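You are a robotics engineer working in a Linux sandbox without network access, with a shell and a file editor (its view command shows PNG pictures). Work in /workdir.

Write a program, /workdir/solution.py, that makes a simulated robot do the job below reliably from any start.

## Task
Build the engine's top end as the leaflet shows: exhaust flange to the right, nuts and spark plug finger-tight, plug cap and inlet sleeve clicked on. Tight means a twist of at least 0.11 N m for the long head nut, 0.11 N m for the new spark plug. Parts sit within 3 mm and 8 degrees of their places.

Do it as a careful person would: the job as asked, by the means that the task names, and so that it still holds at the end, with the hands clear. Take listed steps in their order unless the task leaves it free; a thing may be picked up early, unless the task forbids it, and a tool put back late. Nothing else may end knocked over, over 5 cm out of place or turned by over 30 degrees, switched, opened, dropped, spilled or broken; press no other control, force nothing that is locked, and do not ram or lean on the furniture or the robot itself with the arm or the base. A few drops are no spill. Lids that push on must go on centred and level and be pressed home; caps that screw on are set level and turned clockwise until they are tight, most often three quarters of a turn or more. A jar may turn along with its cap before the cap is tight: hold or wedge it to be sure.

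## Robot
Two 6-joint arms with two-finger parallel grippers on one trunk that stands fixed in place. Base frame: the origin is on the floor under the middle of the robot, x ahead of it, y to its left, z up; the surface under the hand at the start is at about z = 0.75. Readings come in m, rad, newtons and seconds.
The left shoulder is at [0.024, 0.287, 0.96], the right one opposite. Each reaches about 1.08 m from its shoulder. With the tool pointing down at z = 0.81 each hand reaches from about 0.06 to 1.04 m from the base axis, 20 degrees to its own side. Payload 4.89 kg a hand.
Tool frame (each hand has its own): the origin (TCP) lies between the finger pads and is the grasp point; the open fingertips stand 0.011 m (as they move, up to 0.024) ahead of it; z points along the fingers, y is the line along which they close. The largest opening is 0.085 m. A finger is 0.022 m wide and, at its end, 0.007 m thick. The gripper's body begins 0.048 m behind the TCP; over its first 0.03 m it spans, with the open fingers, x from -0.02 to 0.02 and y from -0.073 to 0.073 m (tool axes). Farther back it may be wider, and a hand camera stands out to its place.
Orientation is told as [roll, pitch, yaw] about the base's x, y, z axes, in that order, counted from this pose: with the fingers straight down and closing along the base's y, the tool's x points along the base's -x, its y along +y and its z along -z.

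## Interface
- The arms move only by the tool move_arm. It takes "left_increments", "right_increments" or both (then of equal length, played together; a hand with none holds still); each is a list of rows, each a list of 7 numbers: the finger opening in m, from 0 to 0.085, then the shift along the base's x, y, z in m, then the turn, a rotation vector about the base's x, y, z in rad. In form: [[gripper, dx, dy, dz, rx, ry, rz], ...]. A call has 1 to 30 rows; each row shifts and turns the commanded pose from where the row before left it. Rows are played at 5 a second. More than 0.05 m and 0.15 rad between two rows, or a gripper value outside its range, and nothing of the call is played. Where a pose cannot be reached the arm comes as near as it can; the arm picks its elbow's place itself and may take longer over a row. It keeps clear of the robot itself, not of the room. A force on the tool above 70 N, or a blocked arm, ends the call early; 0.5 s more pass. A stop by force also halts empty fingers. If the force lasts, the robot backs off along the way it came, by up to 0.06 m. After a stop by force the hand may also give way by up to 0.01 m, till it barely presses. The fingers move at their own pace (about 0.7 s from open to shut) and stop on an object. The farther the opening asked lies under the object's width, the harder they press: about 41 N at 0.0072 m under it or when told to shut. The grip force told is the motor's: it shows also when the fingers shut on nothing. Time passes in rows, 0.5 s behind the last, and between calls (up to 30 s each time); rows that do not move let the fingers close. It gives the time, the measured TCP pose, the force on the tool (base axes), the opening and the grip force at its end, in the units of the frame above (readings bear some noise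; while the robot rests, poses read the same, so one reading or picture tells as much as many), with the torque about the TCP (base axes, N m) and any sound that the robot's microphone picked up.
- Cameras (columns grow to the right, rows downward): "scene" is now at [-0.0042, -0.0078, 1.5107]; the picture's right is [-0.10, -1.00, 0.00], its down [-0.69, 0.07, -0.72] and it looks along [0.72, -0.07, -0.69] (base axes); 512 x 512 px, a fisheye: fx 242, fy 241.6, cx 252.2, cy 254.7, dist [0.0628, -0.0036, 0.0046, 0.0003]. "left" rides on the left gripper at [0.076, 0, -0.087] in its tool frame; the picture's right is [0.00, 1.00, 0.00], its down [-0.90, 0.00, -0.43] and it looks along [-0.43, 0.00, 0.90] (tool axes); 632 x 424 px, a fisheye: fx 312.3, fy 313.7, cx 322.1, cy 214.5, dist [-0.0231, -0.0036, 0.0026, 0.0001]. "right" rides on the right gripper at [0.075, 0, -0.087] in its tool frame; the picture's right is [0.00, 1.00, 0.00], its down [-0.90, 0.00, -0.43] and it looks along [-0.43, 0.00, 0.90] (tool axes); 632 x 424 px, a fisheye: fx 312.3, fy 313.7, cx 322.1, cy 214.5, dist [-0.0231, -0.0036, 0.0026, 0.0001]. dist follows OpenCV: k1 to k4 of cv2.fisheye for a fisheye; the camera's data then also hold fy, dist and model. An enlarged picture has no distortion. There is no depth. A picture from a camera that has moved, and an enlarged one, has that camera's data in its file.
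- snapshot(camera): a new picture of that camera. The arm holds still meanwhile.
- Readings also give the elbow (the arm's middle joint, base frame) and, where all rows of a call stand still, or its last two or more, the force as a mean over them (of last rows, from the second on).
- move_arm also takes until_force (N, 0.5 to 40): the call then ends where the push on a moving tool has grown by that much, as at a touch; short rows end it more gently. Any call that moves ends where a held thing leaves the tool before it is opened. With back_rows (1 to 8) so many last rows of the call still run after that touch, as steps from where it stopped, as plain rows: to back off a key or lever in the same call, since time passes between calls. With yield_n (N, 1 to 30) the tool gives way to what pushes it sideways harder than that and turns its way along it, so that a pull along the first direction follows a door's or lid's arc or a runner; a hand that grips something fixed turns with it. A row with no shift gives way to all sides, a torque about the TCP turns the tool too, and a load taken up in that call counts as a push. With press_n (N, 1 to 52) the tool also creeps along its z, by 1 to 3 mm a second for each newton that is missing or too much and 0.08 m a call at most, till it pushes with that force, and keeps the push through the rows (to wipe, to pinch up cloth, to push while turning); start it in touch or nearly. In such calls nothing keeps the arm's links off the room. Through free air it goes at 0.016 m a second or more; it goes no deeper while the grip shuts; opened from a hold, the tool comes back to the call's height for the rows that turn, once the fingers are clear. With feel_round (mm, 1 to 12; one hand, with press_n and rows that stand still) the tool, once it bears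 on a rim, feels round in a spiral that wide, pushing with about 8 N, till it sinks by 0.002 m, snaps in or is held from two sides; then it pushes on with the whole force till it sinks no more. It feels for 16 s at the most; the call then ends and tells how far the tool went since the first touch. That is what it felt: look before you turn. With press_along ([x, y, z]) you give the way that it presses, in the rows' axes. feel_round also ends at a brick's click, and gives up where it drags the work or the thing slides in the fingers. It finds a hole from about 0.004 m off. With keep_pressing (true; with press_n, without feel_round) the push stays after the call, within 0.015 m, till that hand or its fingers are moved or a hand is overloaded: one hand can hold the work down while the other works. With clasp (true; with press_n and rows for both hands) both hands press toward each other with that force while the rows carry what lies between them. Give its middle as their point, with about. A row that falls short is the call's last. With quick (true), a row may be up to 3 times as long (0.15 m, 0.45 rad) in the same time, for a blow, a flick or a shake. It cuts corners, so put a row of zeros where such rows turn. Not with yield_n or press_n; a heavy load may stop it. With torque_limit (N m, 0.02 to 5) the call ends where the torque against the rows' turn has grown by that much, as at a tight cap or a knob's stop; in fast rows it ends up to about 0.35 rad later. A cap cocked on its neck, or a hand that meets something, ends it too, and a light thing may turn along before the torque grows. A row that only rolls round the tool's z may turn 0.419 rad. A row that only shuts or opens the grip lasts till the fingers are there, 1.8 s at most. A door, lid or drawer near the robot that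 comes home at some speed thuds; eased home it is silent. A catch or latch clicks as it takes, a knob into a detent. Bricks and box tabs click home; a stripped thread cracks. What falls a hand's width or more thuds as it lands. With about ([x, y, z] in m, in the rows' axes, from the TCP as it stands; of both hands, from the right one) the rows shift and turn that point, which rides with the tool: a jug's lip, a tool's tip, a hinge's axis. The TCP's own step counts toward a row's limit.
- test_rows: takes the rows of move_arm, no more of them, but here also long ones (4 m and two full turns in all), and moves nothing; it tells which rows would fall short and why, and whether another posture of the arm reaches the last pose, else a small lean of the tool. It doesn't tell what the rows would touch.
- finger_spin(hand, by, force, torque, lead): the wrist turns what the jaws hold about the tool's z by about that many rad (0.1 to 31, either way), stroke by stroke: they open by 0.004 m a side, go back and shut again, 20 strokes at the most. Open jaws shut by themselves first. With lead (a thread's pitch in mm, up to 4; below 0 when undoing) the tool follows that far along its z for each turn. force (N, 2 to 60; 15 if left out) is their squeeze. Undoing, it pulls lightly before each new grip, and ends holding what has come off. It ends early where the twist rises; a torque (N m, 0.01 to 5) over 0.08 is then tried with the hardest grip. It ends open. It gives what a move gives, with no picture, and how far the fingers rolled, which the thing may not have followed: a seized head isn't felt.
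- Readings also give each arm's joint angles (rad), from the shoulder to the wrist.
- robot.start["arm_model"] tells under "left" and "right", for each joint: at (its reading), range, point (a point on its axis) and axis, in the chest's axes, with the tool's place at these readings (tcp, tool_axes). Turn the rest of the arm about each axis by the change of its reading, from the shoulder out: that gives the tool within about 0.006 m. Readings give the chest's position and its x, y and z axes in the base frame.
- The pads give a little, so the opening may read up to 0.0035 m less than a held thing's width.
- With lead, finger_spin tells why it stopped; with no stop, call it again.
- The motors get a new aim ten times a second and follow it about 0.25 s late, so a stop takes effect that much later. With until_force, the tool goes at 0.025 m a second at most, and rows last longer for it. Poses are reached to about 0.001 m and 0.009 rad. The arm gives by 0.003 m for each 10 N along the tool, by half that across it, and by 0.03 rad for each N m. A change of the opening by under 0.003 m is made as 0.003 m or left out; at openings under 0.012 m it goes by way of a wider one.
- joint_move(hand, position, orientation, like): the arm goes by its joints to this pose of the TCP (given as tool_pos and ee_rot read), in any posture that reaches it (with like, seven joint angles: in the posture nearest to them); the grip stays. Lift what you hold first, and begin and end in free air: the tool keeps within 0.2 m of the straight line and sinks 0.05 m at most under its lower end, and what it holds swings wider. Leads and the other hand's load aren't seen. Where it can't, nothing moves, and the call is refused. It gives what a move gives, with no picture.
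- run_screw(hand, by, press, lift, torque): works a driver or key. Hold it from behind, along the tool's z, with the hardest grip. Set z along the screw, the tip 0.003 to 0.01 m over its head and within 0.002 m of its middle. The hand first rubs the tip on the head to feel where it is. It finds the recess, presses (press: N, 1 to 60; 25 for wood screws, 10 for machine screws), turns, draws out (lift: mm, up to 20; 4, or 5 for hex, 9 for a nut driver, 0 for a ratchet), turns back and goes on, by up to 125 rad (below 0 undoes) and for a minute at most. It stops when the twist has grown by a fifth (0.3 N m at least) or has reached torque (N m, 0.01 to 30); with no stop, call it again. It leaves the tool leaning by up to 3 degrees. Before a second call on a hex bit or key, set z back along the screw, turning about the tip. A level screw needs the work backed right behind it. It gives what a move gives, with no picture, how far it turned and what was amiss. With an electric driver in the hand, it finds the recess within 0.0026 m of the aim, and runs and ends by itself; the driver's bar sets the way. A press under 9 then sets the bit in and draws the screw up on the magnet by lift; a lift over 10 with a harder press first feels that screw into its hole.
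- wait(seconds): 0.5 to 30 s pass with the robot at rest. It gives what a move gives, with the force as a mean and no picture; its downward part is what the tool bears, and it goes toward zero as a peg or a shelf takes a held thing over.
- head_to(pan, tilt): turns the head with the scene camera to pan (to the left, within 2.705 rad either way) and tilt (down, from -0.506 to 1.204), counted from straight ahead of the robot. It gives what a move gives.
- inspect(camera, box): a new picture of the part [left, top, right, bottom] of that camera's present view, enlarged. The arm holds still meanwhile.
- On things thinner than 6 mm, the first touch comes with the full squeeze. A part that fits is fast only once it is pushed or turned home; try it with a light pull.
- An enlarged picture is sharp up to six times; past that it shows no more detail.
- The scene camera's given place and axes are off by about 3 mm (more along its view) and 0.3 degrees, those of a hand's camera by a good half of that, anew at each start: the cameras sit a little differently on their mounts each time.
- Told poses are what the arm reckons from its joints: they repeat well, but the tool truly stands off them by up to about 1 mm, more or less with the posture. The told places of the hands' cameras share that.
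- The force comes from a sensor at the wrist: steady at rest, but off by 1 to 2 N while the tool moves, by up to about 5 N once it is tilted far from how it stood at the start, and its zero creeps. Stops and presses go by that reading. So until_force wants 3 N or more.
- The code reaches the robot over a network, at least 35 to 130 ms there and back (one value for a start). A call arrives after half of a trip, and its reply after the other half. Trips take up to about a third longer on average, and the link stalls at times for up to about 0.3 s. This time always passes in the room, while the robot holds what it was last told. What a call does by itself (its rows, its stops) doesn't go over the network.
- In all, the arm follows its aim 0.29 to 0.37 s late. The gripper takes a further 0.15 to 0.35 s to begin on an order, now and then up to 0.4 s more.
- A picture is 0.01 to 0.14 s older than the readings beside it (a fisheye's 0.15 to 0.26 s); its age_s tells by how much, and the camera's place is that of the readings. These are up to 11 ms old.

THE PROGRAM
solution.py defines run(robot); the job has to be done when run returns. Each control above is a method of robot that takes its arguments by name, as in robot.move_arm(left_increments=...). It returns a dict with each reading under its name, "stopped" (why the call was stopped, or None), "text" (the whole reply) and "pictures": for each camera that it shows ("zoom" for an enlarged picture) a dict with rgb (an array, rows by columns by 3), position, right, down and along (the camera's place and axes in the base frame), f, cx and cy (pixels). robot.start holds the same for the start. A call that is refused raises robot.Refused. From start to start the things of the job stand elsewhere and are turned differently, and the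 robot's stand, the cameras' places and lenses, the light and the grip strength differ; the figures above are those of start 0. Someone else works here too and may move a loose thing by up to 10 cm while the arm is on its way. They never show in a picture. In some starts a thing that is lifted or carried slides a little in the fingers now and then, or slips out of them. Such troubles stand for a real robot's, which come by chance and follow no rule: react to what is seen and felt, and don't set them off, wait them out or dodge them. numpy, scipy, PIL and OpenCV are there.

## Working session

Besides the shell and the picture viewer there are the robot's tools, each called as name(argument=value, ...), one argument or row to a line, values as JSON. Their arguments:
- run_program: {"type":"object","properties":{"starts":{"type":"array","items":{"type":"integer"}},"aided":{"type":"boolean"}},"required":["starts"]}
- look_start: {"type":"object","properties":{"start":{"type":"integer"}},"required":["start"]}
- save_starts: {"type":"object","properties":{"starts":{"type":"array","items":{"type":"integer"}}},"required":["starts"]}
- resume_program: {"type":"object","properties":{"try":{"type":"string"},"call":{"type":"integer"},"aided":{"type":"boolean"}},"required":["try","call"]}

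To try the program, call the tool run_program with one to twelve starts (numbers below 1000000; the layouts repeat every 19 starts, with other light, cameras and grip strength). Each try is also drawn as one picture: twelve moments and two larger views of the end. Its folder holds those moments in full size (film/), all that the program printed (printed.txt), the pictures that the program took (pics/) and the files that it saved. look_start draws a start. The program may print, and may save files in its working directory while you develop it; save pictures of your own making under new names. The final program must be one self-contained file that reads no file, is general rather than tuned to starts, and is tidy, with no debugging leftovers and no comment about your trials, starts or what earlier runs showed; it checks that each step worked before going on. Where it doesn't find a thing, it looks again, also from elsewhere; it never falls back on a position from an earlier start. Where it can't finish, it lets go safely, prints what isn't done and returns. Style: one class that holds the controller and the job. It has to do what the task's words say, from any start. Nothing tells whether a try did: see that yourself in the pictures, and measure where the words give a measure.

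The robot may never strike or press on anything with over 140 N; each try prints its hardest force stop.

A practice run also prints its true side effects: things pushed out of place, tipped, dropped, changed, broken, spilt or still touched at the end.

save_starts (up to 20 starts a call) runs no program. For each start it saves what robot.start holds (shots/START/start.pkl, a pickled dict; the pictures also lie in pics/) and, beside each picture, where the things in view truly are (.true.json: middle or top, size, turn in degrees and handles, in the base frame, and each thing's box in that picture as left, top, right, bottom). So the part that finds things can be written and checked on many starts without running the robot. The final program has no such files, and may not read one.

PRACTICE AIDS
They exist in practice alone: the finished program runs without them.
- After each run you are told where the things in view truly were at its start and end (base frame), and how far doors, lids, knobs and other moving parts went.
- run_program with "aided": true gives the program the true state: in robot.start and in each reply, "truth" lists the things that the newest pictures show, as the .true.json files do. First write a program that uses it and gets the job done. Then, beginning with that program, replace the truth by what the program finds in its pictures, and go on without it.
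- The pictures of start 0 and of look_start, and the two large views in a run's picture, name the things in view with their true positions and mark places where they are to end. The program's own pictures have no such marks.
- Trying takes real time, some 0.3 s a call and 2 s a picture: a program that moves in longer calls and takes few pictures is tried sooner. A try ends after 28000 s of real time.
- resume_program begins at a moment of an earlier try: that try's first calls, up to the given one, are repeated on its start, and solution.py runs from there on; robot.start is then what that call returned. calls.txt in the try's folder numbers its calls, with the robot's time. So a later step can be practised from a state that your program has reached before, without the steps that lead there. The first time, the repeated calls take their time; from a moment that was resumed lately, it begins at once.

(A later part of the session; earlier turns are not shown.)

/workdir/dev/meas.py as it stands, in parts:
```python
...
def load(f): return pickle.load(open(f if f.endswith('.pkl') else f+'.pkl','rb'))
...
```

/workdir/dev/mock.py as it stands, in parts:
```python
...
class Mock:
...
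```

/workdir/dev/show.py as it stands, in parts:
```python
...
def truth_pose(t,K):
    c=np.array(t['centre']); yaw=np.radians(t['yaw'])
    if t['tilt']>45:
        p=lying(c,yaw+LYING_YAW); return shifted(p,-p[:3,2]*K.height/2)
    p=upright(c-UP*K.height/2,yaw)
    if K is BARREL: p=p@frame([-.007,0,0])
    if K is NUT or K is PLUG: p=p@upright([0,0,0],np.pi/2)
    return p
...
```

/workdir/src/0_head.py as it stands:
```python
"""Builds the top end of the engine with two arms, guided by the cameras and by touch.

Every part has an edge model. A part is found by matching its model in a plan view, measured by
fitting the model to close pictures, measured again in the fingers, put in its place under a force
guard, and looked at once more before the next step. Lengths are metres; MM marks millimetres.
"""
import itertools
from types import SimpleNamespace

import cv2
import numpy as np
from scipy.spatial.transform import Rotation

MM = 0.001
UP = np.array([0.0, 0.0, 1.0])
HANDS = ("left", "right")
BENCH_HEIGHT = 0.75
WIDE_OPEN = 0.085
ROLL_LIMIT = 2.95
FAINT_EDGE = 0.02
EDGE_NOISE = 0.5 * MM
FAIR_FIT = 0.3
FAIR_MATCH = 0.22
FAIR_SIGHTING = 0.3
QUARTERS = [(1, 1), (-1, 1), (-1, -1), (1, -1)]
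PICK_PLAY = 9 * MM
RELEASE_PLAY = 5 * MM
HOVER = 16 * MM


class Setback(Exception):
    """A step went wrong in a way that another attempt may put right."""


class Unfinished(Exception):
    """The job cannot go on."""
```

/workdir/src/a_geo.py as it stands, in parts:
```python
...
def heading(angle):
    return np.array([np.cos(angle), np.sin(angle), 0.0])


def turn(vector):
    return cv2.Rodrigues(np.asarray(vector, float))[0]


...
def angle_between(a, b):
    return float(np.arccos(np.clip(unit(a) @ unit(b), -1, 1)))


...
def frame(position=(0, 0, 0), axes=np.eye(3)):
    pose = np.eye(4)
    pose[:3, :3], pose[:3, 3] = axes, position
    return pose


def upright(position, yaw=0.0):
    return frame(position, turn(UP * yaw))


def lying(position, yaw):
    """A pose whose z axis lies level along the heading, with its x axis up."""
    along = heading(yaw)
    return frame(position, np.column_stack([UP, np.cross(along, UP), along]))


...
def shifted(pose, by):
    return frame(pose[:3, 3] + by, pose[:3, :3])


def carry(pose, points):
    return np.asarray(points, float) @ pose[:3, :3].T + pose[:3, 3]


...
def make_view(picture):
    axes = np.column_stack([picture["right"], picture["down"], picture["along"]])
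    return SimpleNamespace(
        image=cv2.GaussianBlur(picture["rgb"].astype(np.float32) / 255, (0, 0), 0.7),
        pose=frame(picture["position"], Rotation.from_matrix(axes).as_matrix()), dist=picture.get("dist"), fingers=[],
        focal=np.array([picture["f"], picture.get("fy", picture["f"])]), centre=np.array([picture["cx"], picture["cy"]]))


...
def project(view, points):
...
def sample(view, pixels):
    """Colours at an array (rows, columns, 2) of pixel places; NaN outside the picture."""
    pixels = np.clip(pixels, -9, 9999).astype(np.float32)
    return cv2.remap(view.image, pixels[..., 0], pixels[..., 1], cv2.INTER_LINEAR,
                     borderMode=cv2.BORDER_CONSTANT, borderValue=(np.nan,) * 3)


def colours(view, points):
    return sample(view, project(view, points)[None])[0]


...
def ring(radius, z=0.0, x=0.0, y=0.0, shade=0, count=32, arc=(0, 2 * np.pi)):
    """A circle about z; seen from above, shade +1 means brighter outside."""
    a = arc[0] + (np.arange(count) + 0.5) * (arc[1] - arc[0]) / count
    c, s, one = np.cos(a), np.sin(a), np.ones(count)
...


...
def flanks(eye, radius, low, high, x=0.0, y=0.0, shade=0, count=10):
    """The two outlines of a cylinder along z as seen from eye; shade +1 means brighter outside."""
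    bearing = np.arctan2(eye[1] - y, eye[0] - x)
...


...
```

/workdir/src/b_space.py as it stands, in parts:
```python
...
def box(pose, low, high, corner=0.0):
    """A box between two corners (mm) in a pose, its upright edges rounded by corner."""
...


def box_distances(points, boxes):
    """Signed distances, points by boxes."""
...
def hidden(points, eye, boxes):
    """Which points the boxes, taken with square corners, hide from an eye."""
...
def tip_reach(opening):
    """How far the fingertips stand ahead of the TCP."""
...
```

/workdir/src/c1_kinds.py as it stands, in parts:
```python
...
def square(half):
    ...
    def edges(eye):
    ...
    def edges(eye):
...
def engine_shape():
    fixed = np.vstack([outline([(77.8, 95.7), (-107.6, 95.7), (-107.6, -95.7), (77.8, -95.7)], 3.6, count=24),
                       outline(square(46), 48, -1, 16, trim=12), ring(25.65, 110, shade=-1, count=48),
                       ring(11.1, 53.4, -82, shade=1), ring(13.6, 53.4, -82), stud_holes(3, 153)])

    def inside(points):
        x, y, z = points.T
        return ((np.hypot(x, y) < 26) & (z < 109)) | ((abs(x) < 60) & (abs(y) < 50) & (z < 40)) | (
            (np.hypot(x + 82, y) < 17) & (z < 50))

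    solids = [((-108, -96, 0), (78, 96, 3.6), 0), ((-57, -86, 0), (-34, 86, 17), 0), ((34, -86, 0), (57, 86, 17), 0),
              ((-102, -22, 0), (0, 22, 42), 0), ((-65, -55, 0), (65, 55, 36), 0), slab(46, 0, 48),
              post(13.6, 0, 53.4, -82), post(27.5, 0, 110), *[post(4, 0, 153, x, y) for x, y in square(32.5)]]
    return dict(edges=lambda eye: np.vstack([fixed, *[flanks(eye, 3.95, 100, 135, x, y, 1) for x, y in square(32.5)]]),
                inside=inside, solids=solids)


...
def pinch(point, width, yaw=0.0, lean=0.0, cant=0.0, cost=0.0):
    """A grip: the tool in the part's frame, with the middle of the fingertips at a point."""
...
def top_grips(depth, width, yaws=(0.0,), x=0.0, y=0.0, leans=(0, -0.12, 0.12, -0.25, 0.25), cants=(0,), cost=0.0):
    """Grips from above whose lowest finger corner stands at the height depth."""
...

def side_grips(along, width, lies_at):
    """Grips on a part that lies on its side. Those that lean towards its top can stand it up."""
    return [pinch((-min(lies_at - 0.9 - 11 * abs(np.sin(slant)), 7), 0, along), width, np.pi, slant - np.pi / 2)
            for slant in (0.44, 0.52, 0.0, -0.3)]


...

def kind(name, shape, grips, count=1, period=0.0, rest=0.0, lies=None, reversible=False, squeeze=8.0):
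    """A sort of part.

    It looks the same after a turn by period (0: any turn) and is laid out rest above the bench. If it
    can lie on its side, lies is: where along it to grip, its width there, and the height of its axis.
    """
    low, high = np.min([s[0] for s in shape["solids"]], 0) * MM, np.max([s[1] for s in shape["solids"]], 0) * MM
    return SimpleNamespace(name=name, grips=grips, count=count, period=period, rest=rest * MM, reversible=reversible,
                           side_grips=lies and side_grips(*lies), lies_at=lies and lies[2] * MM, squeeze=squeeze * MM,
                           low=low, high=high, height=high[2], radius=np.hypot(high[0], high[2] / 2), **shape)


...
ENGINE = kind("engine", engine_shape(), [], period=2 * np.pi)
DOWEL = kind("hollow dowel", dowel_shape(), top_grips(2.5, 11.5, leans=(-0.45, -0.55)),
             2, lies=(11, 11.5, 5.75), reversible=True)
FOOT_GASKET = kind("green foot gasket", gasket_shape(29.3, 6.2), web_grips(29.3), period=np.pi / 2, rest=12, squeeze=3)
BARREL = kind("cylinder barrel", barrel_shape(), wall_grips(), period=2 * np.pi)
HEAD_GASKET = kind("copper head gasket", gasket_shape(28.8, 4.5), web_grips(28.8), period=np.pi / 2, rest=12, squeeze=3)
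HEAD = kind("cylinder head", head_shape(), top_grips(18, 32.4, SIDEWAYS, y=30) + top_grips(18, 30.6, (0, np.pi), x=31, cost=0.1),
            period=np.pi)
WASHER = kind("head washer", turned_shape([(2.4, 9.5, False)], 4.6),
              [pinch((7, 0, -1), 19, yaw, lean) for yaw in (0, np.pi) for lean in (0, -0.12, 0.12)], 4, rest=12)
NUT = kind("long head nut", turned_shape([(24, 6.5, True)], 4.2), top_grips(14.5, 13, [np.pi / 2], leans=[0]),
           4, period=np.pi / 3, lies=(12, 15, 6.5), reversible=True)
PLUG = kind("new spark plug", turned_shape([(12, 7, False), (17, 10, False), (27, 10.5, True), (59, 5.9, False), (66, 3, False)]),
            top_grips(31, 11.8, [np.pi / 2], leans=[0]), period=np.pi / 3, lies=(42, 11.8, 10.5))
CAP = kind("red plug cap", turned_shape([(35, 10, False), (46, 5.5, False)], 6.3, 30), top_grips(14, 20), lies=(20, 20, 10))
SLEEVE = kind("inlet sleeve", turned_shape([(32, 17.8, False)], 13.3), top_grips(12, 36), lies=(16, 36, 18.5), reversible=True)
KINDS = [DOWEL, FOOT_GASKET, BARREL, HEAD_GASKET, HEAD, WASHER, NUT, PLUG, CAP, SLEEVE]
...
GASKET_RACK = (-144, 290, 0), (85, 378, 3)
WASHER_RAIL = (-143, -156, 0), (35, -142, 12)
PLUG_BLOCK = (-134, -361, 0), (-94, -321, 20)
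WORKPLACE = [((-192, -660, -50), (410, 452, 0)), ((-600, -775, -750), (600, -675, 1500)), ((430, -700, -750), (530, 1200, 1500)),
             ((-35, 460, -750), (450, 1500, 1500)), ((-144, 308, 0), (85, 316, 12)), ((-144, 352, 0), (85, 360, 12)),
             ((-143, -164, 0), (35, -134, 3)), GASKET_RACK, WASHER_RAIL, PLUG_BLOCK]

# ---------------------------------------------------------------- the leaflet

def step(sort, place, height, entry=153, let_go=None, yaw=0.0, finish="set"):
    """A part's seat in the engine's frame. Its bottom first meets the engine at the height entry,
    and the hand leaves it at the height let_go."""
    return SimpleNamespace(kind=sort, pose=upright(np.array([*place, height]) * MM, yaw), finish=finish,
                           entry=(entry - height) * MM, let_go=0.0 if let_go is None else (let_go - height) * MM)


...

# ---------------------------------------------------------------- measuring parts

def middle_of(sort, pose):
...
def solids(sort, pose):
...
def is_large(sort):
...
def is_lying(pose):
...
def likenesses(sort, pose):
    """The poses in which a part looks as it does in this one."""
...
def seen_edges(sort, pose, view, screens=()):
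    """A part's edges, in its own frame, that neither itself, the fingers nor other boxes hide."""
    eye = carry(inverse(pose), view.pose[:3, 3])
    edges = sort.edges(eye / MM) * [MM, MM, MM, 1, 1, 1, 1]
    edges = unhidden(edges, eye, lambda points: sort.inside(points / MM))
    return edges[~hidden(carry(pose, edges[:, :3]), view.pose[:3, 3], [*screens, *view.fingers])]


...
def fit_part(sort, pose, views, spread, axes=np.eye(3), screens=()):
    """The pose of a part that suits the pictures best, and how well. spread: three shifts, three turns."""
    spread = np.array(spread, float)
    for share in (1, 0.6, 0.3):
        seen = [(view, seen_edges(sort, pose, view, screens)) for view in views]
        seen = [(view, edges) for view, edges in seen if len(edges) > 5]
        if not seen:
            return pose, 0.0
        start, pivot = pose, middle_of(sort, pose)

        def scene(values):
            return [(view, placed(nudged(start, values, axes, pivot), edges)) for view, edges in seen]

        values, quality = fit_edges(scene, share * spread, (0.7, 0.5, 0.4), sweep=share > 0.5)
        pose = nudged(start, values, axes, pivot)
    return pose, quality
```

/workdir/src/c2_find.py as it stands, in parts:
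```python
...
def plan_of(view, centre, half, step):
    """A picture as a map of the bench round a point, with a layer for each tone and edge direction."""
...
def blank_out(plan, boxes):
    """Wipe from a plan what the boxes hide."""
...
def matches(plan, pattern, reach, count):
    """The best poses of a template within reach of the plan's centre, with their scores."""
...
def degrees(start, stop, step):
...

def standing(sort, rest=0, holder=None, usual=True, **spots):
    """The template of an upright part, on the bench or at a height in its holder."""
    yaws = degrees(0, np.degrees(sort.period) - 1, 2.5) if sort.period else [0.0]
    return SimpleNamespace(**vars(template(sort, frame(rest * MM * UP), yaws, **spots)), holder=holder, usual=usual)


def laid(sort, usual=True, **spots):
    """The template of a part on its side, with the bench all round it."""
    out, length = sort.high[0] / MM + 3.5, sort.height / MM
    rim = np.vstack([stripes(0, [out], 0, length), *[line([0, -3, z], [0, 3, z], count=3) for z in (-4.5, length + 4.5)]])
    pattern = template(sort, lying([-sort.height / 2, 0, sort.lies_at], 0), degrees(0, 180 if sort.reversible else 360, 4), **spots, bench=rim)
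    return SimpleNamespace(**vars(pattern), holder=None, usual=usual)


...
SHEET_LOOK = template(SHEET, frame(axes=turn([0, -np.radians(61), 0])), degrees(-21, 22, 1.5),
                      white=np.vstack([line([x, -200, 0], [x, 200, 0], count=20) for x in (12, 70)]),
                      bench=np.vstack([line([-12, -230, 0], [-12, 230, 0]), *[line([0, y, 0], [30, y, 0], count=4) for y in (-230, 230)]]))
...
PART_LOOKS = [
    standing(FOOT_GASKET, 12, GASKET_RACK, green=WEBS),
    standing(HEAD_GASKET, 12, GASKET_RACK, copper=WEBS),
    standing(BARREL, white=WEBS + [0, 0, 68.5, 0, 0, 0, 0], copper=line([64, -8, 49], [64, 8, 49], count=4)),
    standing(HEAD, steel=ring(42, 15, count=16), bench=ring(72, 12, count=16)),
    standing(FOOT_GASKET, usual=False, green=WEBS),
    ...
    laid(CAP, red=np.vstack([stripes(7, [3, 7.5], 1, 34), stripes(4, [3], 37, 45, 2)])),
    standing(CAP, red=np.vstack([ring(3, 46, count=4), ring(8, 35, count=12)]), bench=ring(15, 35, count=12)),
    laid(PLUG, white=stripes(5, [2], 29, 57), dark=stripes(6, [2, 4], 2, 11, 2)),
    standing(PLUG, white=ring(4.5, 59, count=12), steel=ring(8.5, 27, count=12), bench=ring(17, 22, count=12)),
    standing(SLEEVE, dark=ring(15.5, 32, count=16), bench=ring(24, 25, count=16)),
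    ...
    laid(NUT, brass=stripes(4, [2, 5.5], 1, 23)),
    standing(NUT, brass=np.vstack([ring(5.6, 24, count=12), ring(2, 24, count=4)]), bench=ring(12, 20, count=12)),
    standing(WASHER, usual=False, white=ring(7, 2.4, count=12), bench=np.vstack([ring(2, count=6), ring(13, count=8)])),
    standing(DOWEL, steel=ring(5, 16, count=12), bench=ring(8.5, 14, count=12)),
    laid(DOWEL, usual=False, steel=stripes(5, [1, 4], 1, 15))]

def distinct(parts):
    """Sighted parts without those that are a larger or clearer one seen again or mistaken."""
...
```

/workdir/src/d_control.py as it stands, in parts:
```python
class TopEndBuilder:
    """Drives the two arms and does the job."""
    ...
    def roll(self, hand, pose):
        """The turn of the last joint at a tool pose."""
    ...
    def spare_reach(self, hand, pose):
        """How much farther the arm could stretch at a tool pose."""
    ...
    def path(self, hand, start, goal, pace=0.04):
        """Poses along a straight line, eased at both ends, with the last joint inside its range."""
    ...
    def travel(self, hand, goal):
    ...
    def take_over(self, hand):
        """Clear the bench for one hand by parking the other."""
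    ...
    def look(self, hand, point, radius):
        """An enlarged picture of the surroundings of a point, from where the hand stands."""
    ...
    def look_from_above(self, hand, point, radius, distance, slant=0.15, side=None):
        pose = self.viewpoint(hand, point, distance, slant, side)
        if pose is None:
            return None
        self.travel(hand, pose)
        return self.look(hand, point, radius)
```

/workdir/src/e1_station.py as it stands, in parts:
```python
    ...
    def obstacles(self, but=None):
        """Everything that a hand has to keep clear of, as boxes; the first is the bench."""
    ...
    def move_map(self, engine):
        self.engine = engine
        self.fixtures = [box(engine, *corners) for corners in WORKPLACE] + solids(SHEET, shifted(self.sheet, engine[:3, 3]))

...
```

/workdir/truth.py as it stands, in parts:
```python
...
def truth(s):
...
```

```bash
cd /workdir && df -h . | tail -1 && python3 - <<'EOF'
p='src/c2_find.py'; s=open(p).read()
s=s.replace('''def standing(sort, rest=0, holder=None, usual=True, **spots):
    """The template of an upright part, on the bench or at a height in its holder."""''','''def standing(sort, rest=0, holder=None, usual=True, fair=0.36, **spots):
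    """The template of an upright part, on the bench or at a height in its holder. A match counts from the score fair."""''')
s=s.replace("holder=holder, usual=usual)","holder=holder, usual=usual, fair=fair)")
s=s.replace("def laid(sort, usual=True, **spots):","def laid(sort, usual=True, fair=0.36, **spots):")
s=s.replace("holder=None, usual=usual)","holder=None, usual=usual, fair=fair)")
s=s.replace("standing(BARREL, white","standing(BARREL, fair=0.45, white")
s=s.replace("standing(CAP, red","standing(CAP, fair=0.4, red")
s=s.replace("standing(PLUG, white","standing(PLUG, usual=False, white")
s=s.replace("standing(NUT, brass","standing(NUT, fair=0.28, brass")
s=s.replace("standing(DOWEL, steel","standing(DOWEL, fair=0.52, steel")
s=s.replace("laid(DOWEL, usual=False, steel","laid(DOWEL, usual=False, fair=0.45, steel")
open(p,'w').write(s)

p='src/c1_kinds.py'; s=open(p).read()
s=s.replace('''    return edges[~hidden(carry(pose, edges[:, :3]), view.pose[:3, 3], [*screens, *view.fingers])]''',
'''    return edges[~hidden(carry(pose, edges[:, :3]), view.pose[:3, 3], [*screens, *view.fingers])]''')
s=s.replace('''        seen = [(view, seen_edges(sort, pose, view, screens)) for view in views]
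        seen = [(view, edges) for view, edges in seen if len(edges) > 5]
''','''        seen = [(view, seen_edges(sort, pose, view, screens)) for view in views]
        seen = [(view, edges[in_picture(view, carry(pose, edges[:, :3]))]) for view, edges in seen]
        seen = [(view, edges) for view, edges in seen if len(edges) > 12]
''')
s=s.replace('''*[flanks(eye, 3.95, 100, 135, x, y, 1) for x, y in square(32.5)]]),''','''*[flanks(eye, 3.95, low, high, x, y, shade) for x, y in square(32.5)
                                                     for low, high, shade in ((100, 135, 1), (141, 151, 0))]]),''')
s=s.replace('''def side_grips(along, width, lies_at):
    """Grips on a part that lies on its side. Those that lean towards its top can stand it up."""
    return [pinch((-min(lies_at - 0.9 - 11 * abs(np.sin(slant)), 7), 0, along), width, np.pi, slant - np.pi / 2)
            for slant in (0.44, 0.52, 0.0, -0.3)]
''','''def side_grips(along, width, lies_at, length):
    """Grips on a part that lies on its side. Those that lean towards its top can stand it up;
    the others, and those on its two ends, serve to take it out of a tight place."""
    def depth(slant):
        return min(lies_at - 0.9 - 11 * abs(np.sin(slant)), 7)

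    grips = [pinch((-depth(slant), 0, along), width, np.pi, slant - np.pi / 2) for slant in (0.44, 0.52, 0.0, -0.3)]
    grips += [pinch((-2, 0, along), width, np.pi, -np.pi / 2, cost=0.3)]
    for side, aside in itertools.product((-1, 1), (0, -6, 6)):
        grip = pinch((aside, 0, -depth(0)), length, cost=2 + abs(aside) / 20)
        grip.tool = frame([0, 0, length / 2 * MM], np.array([[0, 0, 1], [side, 0, 0], [0, side, 0]])) @ grip.tool
        grips.append(grip)
    return grips
''')
s=s.replace("side_grips=lies and side_grips(*lies),","side_grips=lies and side_grips(*lies, high[2] / MM),")
s=s.replace("def kind(name, shape, grips, count=1, period=0.0, rest=0.0, lies=None, reversible=False, squeeze=8.0):","def kind(name, shape, grips, count=1, period=0.0, lies=None, reversible=False, squeeze=12.0):")
s=s.replace('''    It looks the same after a turn by period (0: any turn) and is laid out rest above the bench. If it
    can lie on its side, lies is: where along it to grip, its width there, and the height of its axis.''','''    It looks the same after a turn by period (0: any turn). If it can lie on its side, lies is: where
    along it to grip, its width there, and the height of its axis.''')
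s=s.replace("period=period, rest=rest * MM, reversible","period=period, reversible").replace(", rest=12, squeeze=3",", squeeze=3").replace(", 4, rest=12)",", 4)")
s=s.replace("top_grips(2.5, 11.5, leans=(-0.45, -0.55)),","top_grips(2.5, 11.5, leans=(-0.45, -0.55)) + top_grips(5, 11.5, leans=[0], cost=1),")
s=s.replace("top_grips(14, 20), lies=(20, 20, 10))","top_grips(14, 20), lies=(20, 20, 10), squeeze=8)").replace("reversible=True)\nKINDS","reversible=True, squeeze=8)\nKINDS")
a=s.index('def step('); b=s.index('# ---------------------------------------------------------------- measuring parts')
s=s[:a]+'''def step(sort, place, height, entry=153, let_go=None, yaw=0.0, finish="set", guide=ENGINE):
    """A part's seat in the engine's frame. Its bottom first meets its guide at the height entry,
    and the hand carries it down to the height let_go."""
    return SimpleNamespace(kind=sort, pose=upright(np.array([*place, height]) * MM, yaw), finish=finish, guide=guide,
                           entry=(entry - height) * MM, let_go=0.0 if let_go is None else (let_go - height) * MM)


MIDDLE, STUDS = (0, 0), square(32.5)
LEAFLET = [step(DOWEL, STUDS[1], 48), step(DOWEL, STUDS[3], 48),
           step(FOOT_GASKET, MIDDLE, 48, let_go=116),
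           step(BARREL, MIDDLE, 49.5, yaw=-np.pi / 2),
           step(HEAD_GASKET, MIDDLE, 119.5, let_go=125.5),
           step(HEAD, MIDDLE, 121, let_go=131, yaw=np.pi / 2),
           *[step(WASHER, stud, 136, let_go=148.5) for stud in STUDS],
           *[step(NUT, STUDS[k], 138.4, finish="screw") for k in (0, 2, 1, 3)],
           step(PLUG, MIDDLE, 127, entry=139, finish="screw", guide=HEAD),
           step(CAP, MIDDLE, 163, entry=193, finish="click", guide=PLUG),
           step(SLEEVE, (-82, 0), 42, entry=53.4, finish="click")]


'''+s[b:]
open(p,'w').write(s)

p='src/a_geo.py'; s=open(p).read()
s=s.replace('''def colours(view, points):
    return sample(view, project(view, points)[None])[0]
''','''def in_picture(view, points):
    pixels = project(view, points)
    return ((pixels > 2) & (pixels < np.array(view.image.shape[1::-1]) - 3)).all(-1)
''')
open(p,'w').write(s)
p='src/0_head.py'; s=open(p).read()
s=s.replace("FAIR_MATCH = 0.22\nFAIR_SIGHTING = 0.3\n","").replace("HOVER = 16 * MM\n","HOVER = 22 * MM\nTHREAD_PITCH = 1.25\nFINGER_TIGHT = 0.2\nATTEMPTS = 8\n")
open(p,'w').write(s)
EOF
cat >> dev/show.py <<'EOF'
def colours(view, points): return sample(view, project(view, points)[None])[0]
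EOF
cat > src/e2_survey.py <<'EOF'

    # ------------------------------------------------------------ keeping track of the loose parts

    def parts_of(self, sort):
        return [part for part in self.loose if part.kind is sort]

    def still_loose(self, sort):
        return sort.count - sum(part.kind is sort for part in self.fitted)

    def rested(self, pattern, pose, eye):
        """A sighted pose, raised along the line of sight onto what lies under it; None if it cannot be there."""
        middle = middle_of(pattern.kind, pose)
        under = (middle * [1, 1, 0] + (self.engine[2, 3] + MM) * UP)[None]
        if pattern.holder:
            return pose if box_distances(under, [box(self.engine, *pattern.holder)])[0, 0] < 2 * MM else None
        bases = self.fixtures + solids(ENGINE, self.engine)
        if box_distances(under - 2 * MM * UP, bases[:1])[0, 0] > 0:
            return None
        level = max([b[0][2] + b[2][2] - self.engine[2, 3] for b, gap in zip(bases, box_distances(under, bases)[0]) if gap < 0], default=0)
        return shifted(pose, (eye - middle) * level / (eye - middle)[2]) if level < 5 * MM else None

    def screens(self, view, large):
        """The boxes that may hide a large or a small part in a picture."""
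        parts = self.fitted + [part for part in self.loose if is_large(part.kind) and not large]
        return (self.fixtures[1 + len(HOLDERS):] + solids(ENGINE, self.engine)[1:] + view.fingers
                + [b for part in parts for b in solids(part.kind, part.pose)])

    def take_stock(self, view, centre, reach, sought=(), lenience=1.0):
        """Bring the list of loose parts up to date with a picture. The kinds sought may lie any way."""
        eye = view.pose[:3, 3]
        for large in (True, False):
            screens, seen = self.screens(view, large), []
            plan = plan_of(view, centre, reach + (0.08 if large else 0.04), (2 if large else 0.8) * MM)
            blank_out(plan, screens)

            def in_plain_sight(part, margin):
                middle = middle_of(part.kind, part.pose)
                rim = middle + ring(margin * part.kind.radius, count=8)[:, :3]
                return (is_large(part.kind) == large and abs(middle - centre)[:2].max() < reach + 0.01 * (1 - margin)
                        and in_picture(view, rim).all() and not hidden(rim, eye, screens).any())

            for pattern in PART_LOOKS:
                sort = pattern.kind
                wanted = pattern.usual or sort in sought or any(part.pattern is pattern for part in self.loose)
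                if not wanted or not self.still_loose(sort) or is_large(sort) != large:
                    continue
                for score, pose in matches(plan, pattern, reach, self.still_loose(sort) + 1):
                    part = SimpleNamespace(kind=sort, pose=self.rested(pattern, pose, eye), eye=eye, pattern=pattern, score=score / pattern.fair)
                    if part.score > (lenience if sort in sought else 1) and part.pose is not None and in_plain_sight(part, 0.5):
                        seen.append(part)
            self.loose = distinct(seen + [part for part in self.loose if not in_plain_sight(part, 1.3)])

    def survey(self, sought, near, effort):
        """Look over the bench, beginning near a point, until all parts of the kinds sought are known.

        With more effort the views come from other sides and fainter matches count.
        """
        aims = carry(self.engine, [(x - 0.02 * effort, y + 0.05 * (effort % 2), 0) for x in (-0.08, 0.1 + 0.04 * effort)
                                   for y in (0.33, 0.17, -0.06, -0.26, -0.46)]).tolist()
        while aims and any(sum(part.score > 1 for part in self.parts_of(sort)) < self.still_loose(sort) for sort in sought):
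            aims.sort(key=lambda aim: np.linalg.norm(np.subtract(aim, near)) + 0.2 * ((aim[1] > 0.04) != (near[1] > 0.04)))
            near = np.array(aims.pop(0))
            for hand in HANDS if near[1] > 0.04 else HANDS[::-1]:
                self.arms[hand].opening = WIDE_OPEN
                view = self.look_from_above(hand, near, 0.17, 0.35, 0.22, np.pi + [0, 0, 1.3, -1.3][effort % 4])
                if view is not None:
                    self.take_stock(view, near, 0.14, sought if effort else (), 0.75 if effort > 1 else 1)
                    break
EOF
cat > src/f_plan.py <<'EOF'

    # ------------------------------------------------------------ choosing hand and grip

    def station_cost(self, hand, tool, opening, rise, boxes):
        """How awkward it is to work at a tool pose and come to it from rise above; inf if it cannot be done."""
        raised = shifted(tool, rise * UP)
        if self.room(hand, tool, boxes[:1], opening) < -MM or self.room(hand, raised, boxes, opening) < 2 * MM:
            return np.inf
        room = self.room(hand, tool, boxes[1:], opening)
        if room < -0.5 * MM:
            return np.inf
        spare = min(self.spare_reach(hand, tool), self.spare_reach(hand, raised))
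        return (0.5 * np.exp(-room / (6 * MM)) + 0.6 * np.exp(-spare / 0.015)
                + 0.03 * abs(self.roll(hand, tool)) + 0.5 * max(abs(self.roll(hand, tool)) - 2.5, 0))

    def picks(self, part):
        """The ways to take hold of a part."""
        sort, boxes, found = part.kind, self.obstacles(but=part), []
        for hand, grip in itertools.product(HANDS, sort.side_grips if is_lying(part.pose) else sort.grips):
            for play in (PICK_PLAY, PICK_PLAY / 2):
                costs = [(self.station_cost(hand, self.above_bench(pose @ grip.tool), grip.width + play, 0.03, boxes), pose)
                         for pose in likenesses(sort, part.pose)]
                cost, start = min(costs, key=lambda pick: pick[0])
                if cost < np.inf:
                    cost += grip.cost + 0.3 * (play < PICK_PLAY) + 0.3 * (self.arms[hand].base[1] * (start - self.engine)[1, 3] < 0)
                    found.append(SimpleNamespace(cost=cost, part=part, hand=hand, grip=grip, start=start, opening=grip.width + play))
                    break
        return found

    def moves(self, picks, goals, rise):
        """The ways to bring a part, taken in one of these ways, to one of the goal poses; the easiest first."""
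        boxes, found = self.obstacles(but=picks[0].part) if picks else [], []
        for pick, goal in itertools.product(picks, goals):
            cost = self.station_cost(pick.hand, goal @ pick.grip.tool, pick.grip.width + RELEASE_PLAY, rise, boxes)
            if cost < np.inf:
                found.append(SimpleNamespace(**{**vars(pick), "cost": pick.cost + cost}, goal=goal, fits=False))
        return sorted(found, key=lambda move: move.cost)

    def above_bench(self, tool):
        """A grasp pose, raised if need be so that the fingertips stay off the bench."""
        lowest = carry(tool, [[x, 0, tip_reach(0.02)] for x in (-0.011, 0.011)])[:, 2].min()
        return shifted(tool, max(self.engine[2, 3] + 0.3 * MM - lowest, 0) * UP)

    def fitting_move(self, part, seat):
        """The easiest way to take a part straight to its seat, or None. At full stretch a nut may lean a little."""
        picks = [] if is_lying(part.pose) else self.picks(part)
        for lean in (0, 0.02, 0.04)[:1 + 2 * (seat.finish == "screw")]:
            place = shifted(self.engine @ seat.pose, seat.let_go * UP)
            goals = [frame(place[:3, 3], turn([0, -lean, 0]) @ pose[:3, :3]) for pose in likenesses(part.kind, place)]
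            for move in self.moves(picks, goals, seat.entry - seat.let_go + 6 * MM):
                move.fits = True
                return move
        return None

    def free_spots(self, part):
        """Places on the bench with room round them and well inside its edge, the handiest first."""
        spots = carry(self.engine, [(x, y, 0) for x in np.arange(-0.15, 0.13, 0.02) for y in np.arange(-0.46, 0.26, 0.02)])
        inside = (spots - self.engine[:3, 3])[:, 0] - WORKPLACE[0][0][0] * MM - part.kind.high[0]
        room = box_distances(spots + 2 * MM * UP, self.obstacles(but=part)[1:]).min(1) - part.kind.high[0] * 1.3
        way = sum(np.linalg.norm(spots - pose[:3, 3], axis=1) for pose in (part.pose, self.engine))
        order = np.argsort(0.5 * way + 0.3 * inside - 5 * np.minimum(room, 0.045) - 4 * np.minimum(inside, 0.07))
        chosen = []
        for spot in spots[order][(room[order] > 0.012) & (inside[order] > 0.01)]:
            if all(np.linalg.norm(spot - other) > 0.05 for other in chosen):
                chosen.append(spot)
        return chosen[:14]

    def staging_move(self, part, seat, lay=True):
        """A way to set a part down so that it can be taken to its seat from there, or None."""
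        sort, picks, yaws = part.kind, self.picks(part), degrees(0, 360, 15)
        spots = self.free_spots(part) if picks else []
        for spot in spots:
            for move in self.moves(picks, [upright(spot, yaw) for yaw in yaws], 0.03)[:1 + 20 * (sort.period > 2)]:
                if self.fitting_move(SimpleNamespace(kind=sort, pose=move.goal, was=getattr(part, "was", part)), seat):
                    return move
        for spot in spots[:5] if lay and is_lying(part.pose) else []:
            goals = [lying(spot + sort.lies_at * UP - heading(yaw) * sort.height / 2, yaw) for yaw in yaws[::2]]
            for move in self.moves(picks, goals, 0.03)[:3]:
                if self.staging_move(SimpleNamespace(kind=sort, pose=move.goal, was=part), seat, False):
                    return move
        return None

    def next_move(self, parts, seat):
        """The best next move with one of these parts on the way to a seat, or None."""
        direct = [move for move in (self.fitting_move(part, seat) for part in parts) if move]
        if direct:
            return min(direct, key=lambda move: move.cost + getattr(move.part, "failures", 0))
        for lay, part in itertools.product((False, True), sorted(parts, key=lambda part: getattr(part, "failures", 0))):
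            move = self.staging_move(part, seat, lay)
            if move:
                return move
        return None
EOF
python3 - <<'EOF'
p='/workdir/src/c1_kinds.py'; s=open(p).read()
a=s.index('WORKPLACE = '); b=s.index('# ---------------------------------------------------------------- the leaflet')
s=s[:a]+'''BENCH = (-192, -660, -50), (410, 452, 0)
HOLDERS = [GASKET_RACK, ((-144, 308, 0), (85, 316, 12)), ((-144, 352, 0), (85, 360, 12)),
           WASHER_RAIL, ((-143, -164, 0), (35, -134, 3)), PLUG_BLOCK]
WALLS = [((-600, -775, -750), (600, -675, 1500)), ((430, -700, -750), (530, 1200, 1500)), ((-35, 460, -750), (450, 1500, 1500))]


'''+s[b:]
open(p,'w').write(s)
p='/workdir/src/e1_station.py'; s=open(p).read()
s=s.replace("for corners in WORKPLACE]","for corners in [BENCH, *HOLDERS, *WALLS]]")
open(p,'w').write(s)
p='/workdir/src/f_plan.py'; s=open(p).read()
s=s.replace("WORKPLACE[0][0][0]","BENCH[0][0]")
open(p,'w').write(s)
p='/workdir/src/d_control.py'; s=open(p).read()
s=s.replace('''        if pose is None:
            return None
        self.travel(hand, pose)
        return self.look(hand, point, radius)''','''        if pose is None:
            return None
        self.take_over(hand)
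        self.travel(hand, pose)
        return self.look(hand, point, radius)''')
open(p,'w').write(s)
EOF
cat > dev/p1.py <<'EOF'
from t import *
from mock import Mock
from truth import truth
exec(open('/workdir/dev/harness.py').read())
byname={k.name:k for k in KINDS}
def setup(s):
    b=TopEndBuilder(Mock(s)); T=truth(s)
    if os.path.exists(f'/tmp/loose{s}.pkl'):
        L=pickle.load(open(f'/tmp/loose{s}.pkl','rb')); b.sheet=L[-1][1]; b.move_map(L[-2][1]); b.loose=[SimpleNamespace(kind=byname[n],pose=p) for n,p in L[:-2]]; return b
    g=[t for t in T if t['name']=='green foot gasket'][0]['centre']
    E=upright([round((g[0]-.805)/.05)*.05+0.7745,round((g[1]-.265)/.05)*.05-0.0693,.75])
    v=make_view(b.reading['pictures']['scene']); b.sheet=shifted(matches(plan_of(v,carry(E,[.22,0,0]),.6,.004),SHEET_LOOK,.22,4)[0][1],-E[:3,3]); b.move_map(E)
    b.loose=[SimpleNamespace(kind=byname[t['name']],pose=truth_pose(t,byname[t['name']])) for t in T]
    return b
def desc(b,m):
    t=m.start@m.grip.tool; u=m.goal@m.grip.tool
    f=lambda t:f"{np.degrees(angle_between(t[:3,2],-UP)):.0f}d r{b.roll(m.hand,t):.1f} s{b.spare_reach(m.hand,t)*1000:.0f}"
    return f"{m.hand[0]} c{m.cost:.1f} w{m.grip.width*1000:.0f}/{m.opening*1000:.0f} [{f(t)}]>[{f(u)}] {np.round((m.goal[:2,3]-b.engine[:2,3])*1000)}{' LYING' if is_lying(m.goal) else ''}"
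if __name__=='__main__':
  quiet=sys.argv[1]=='q'
  for s in map(int,sys.argv[1+quiet:]):
    b=setup(s); T0=time.time()
    print('== start',s,b.engine[:2,3])
    for seat in LEAFLET:
        for k in range(4):
            ps=b.parts_of(seat.kind)
            if not ps: break
            t0=time.time(); m=b.next_move(ps,seat)
            if not m: print(f' {seat.kind.name:20s} NO PLAN !!!!',[np.round((p.pose[:3,3]-b.engine[:3,3])*1000) for p in ps]); break
            odd=is_lying(m.goal) or m.opening-m.grip.width<.008 or m.cost>2.6-1*m.fits or time.time()-t0>8 or m.goal[2,2]<.9999 or (not m.fits and not is_lying(m.start))
            if odd or not quiet: print(f' {"" if m.fits else "  stage "}{seat.kind.name.split()[-1]:8s}',desc(b,m),f'{time.time()-t0:.1f}s')
            if m.fits: b.loose=[q for q in b.loose if q is not m.part]; break
            m.part.pose=m.goal
        b.fitted.append(SimpleNamespace(kind=seat.kind,pose=b.engine@seat.pose))
    print('   t',round(time.time()-T0))
EOF
(python3 dev/d4.py 1 3 6 7 9 > /tmp/a.txt 2>&1 & python3 dev/d4.py 10 11 12 13 14 > /tmp/b.txt 2>&1; wait); cat /tmp/a.txt /tmp/b.txt | grep -v "    barrel\|sleeve S\|    cap"
```

```text
/dev/vda        252G  2.3G   79G   3% /
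== start 1 17 25
== start 3 17 26
== start 6 17 26
== start 7 17 28
   ? cylinder barrel S [-86. 161.  34.] 1.8 9.2
   ? head washer S [  15. -147.   13.] 1.83 47.9
== start 9 17 24
   ? cylinder barrel S [-108.  219.   34.] 1.84 10.0
== start 10 16 29
   COUNT hollow dowel 1
== start 11 17 31
   ? copper head gasket S [-91. 336.  12.] 1.56 3.9
== start 12 17 28
   ? cylinder head S [ 16. 164.  15.] 2.13 4.0
== start 13 17 26
== start 14 17 25
```

```bash
cd /workdir && (python3 dev/p1.py q 0 1 2 3 4 5 6 7 8 9 > /tmp/a.txt 2>&1 & python3 dev/p1.py q 10 11 12 13 14 15 16 17 18 > /tmp/b.txt 2>&1; wait); cat /tmp/a.txt /tmp/b.txt
```

```text
== start 0 [ 0.7745 -0.0693]
   t 13
== start 1 [ 0.774  -0.0702]
   stage plug     r c2.7 w66/75 [0d r0.2 s368]>[0d r-1.0 s321] [-139. -277.] LYING 0.3s
   t 12
== start 2 [ 0.7745 -0.0693]
   t 9
== start 3 [ 0.7754 -0.0696]
   t 9
== start 4 [ 0.7745 -0.1193]
   t 8
== start 5 [ 0.7745 -0.1193]
   stage plug     r c2.0 w66/75 [0d r-0.5 s361]>[0d r0.2 s243] [ -30. -313.] LYING 0.8s
   t 12
== start 6 [ 0.7747 -0.069 ]
   stage nut      r c1.7 w15/24 [0d r2.5 s43]>[0d r-0.1 s49] [ 142. -120.] LYING 0.6s
   stage plug     r c1.9 w12/16 [30d r0.4 s412]>[60d r-0.6 s188] [ -70. -240.] 0.1s
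   t 10
== start 7 [ 0.8261 -0.1206]
   stage plug     r c2.1 w66/75 [0d r0.5 s246]>[0d r0.7 s251] [ -74. -288.] LYING 0.4s
   t 7
== start 8 [ 0.7745 -0.0693]
   t 9
== start 9 [0.776  0.0302]
 nut      r c0.7 w13/22 [0d r-0.3 s175]>[1d r1.1 s13] [33. 32.] 0.0s
   stage plug     r c2.2 w66/75 [0d r-1.3 s348]>[0d r-0.1 s287] [-110. -273.] LYING 0.8s
   t 11
== start 10 [ 0.8255 -0.1197]
   stage nut      r c2.3 w15/24 [0d r-0.4 s231]>[0d r0.1 s206] [ -38. -220.] LYING 0.8s
   stage plug     r c2.1 w66/75 [0d r-1.5 s302]>[0d r1.1 s248] [ -61. -237.] LYING 0.6s
   t 10
== start 11 [ 0.7753 -0.1189]
   stage cap      r c2.0 w46/55 [0d r1.5 s92]>[0d r0.0 s112] [  90. -157.] LYING 1.1s
   t 12
== start 12 [ 0.7752 -0.0202]
   stage nut      r c1.6 w15/24 [0d r-0.6 s101]>[0d r-0.1 s219] [ -18. -220.] LYING 0.7s
   t 14
== start 13 [0.8261 0.0296]
 nut      r c0.8 w13/22 [0d r-0.1 s77]>[2d r1.2 s9] [ 32. -33.] 0.0s
   t 10
== start 14 [ 0.775  -0.0692]
   stage nut      r c2.1 w15/24 [0d r-0.4 s110]>[0d r-0.1 s98] [ 102. -160.] LYING 1.0s
   stage plug     r c2.3 w12/16 [0d r-2.4 s326]>[0d r0.1 s325] [ -77. -260.] LYING 0.9s
   t 17
== start 15 [ 0.7745 -0.0693]
   stage cap      r c2.5 w46/55 [0d r1.5 s265]>[0d r0.1 s297] [ -90. -237.] LYING 0.8s
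   t 11
== start 16 [ 0.7745 -0.0693]
   stage plug     r c2.1 w66/75 [0d r-0.1 s290]>[0d r0.0 s294] [ -90. -207.] LYING 0.3s
   stage cap      r c2.1 w46/55 [0d r-1.5 s98]>[0d r0.0 s151] [  50. -243.] LYING 0.7s
   t 9
== start 17 [ 0.7745 -0.0693]
   stage nut      r c2.0 w15/24 [0d r2.6 s29]>[0d r1.4 s38] [130. -68.] LYING 0.8s
   t 10
== start 18 [ 0.7745 -0.0693]
   stage nut      r c2.8 w24/33 [0d r1.4 s134]>[0d r-0.1 s104] [  90. -148.] LYING 0.4s
   t 9
```

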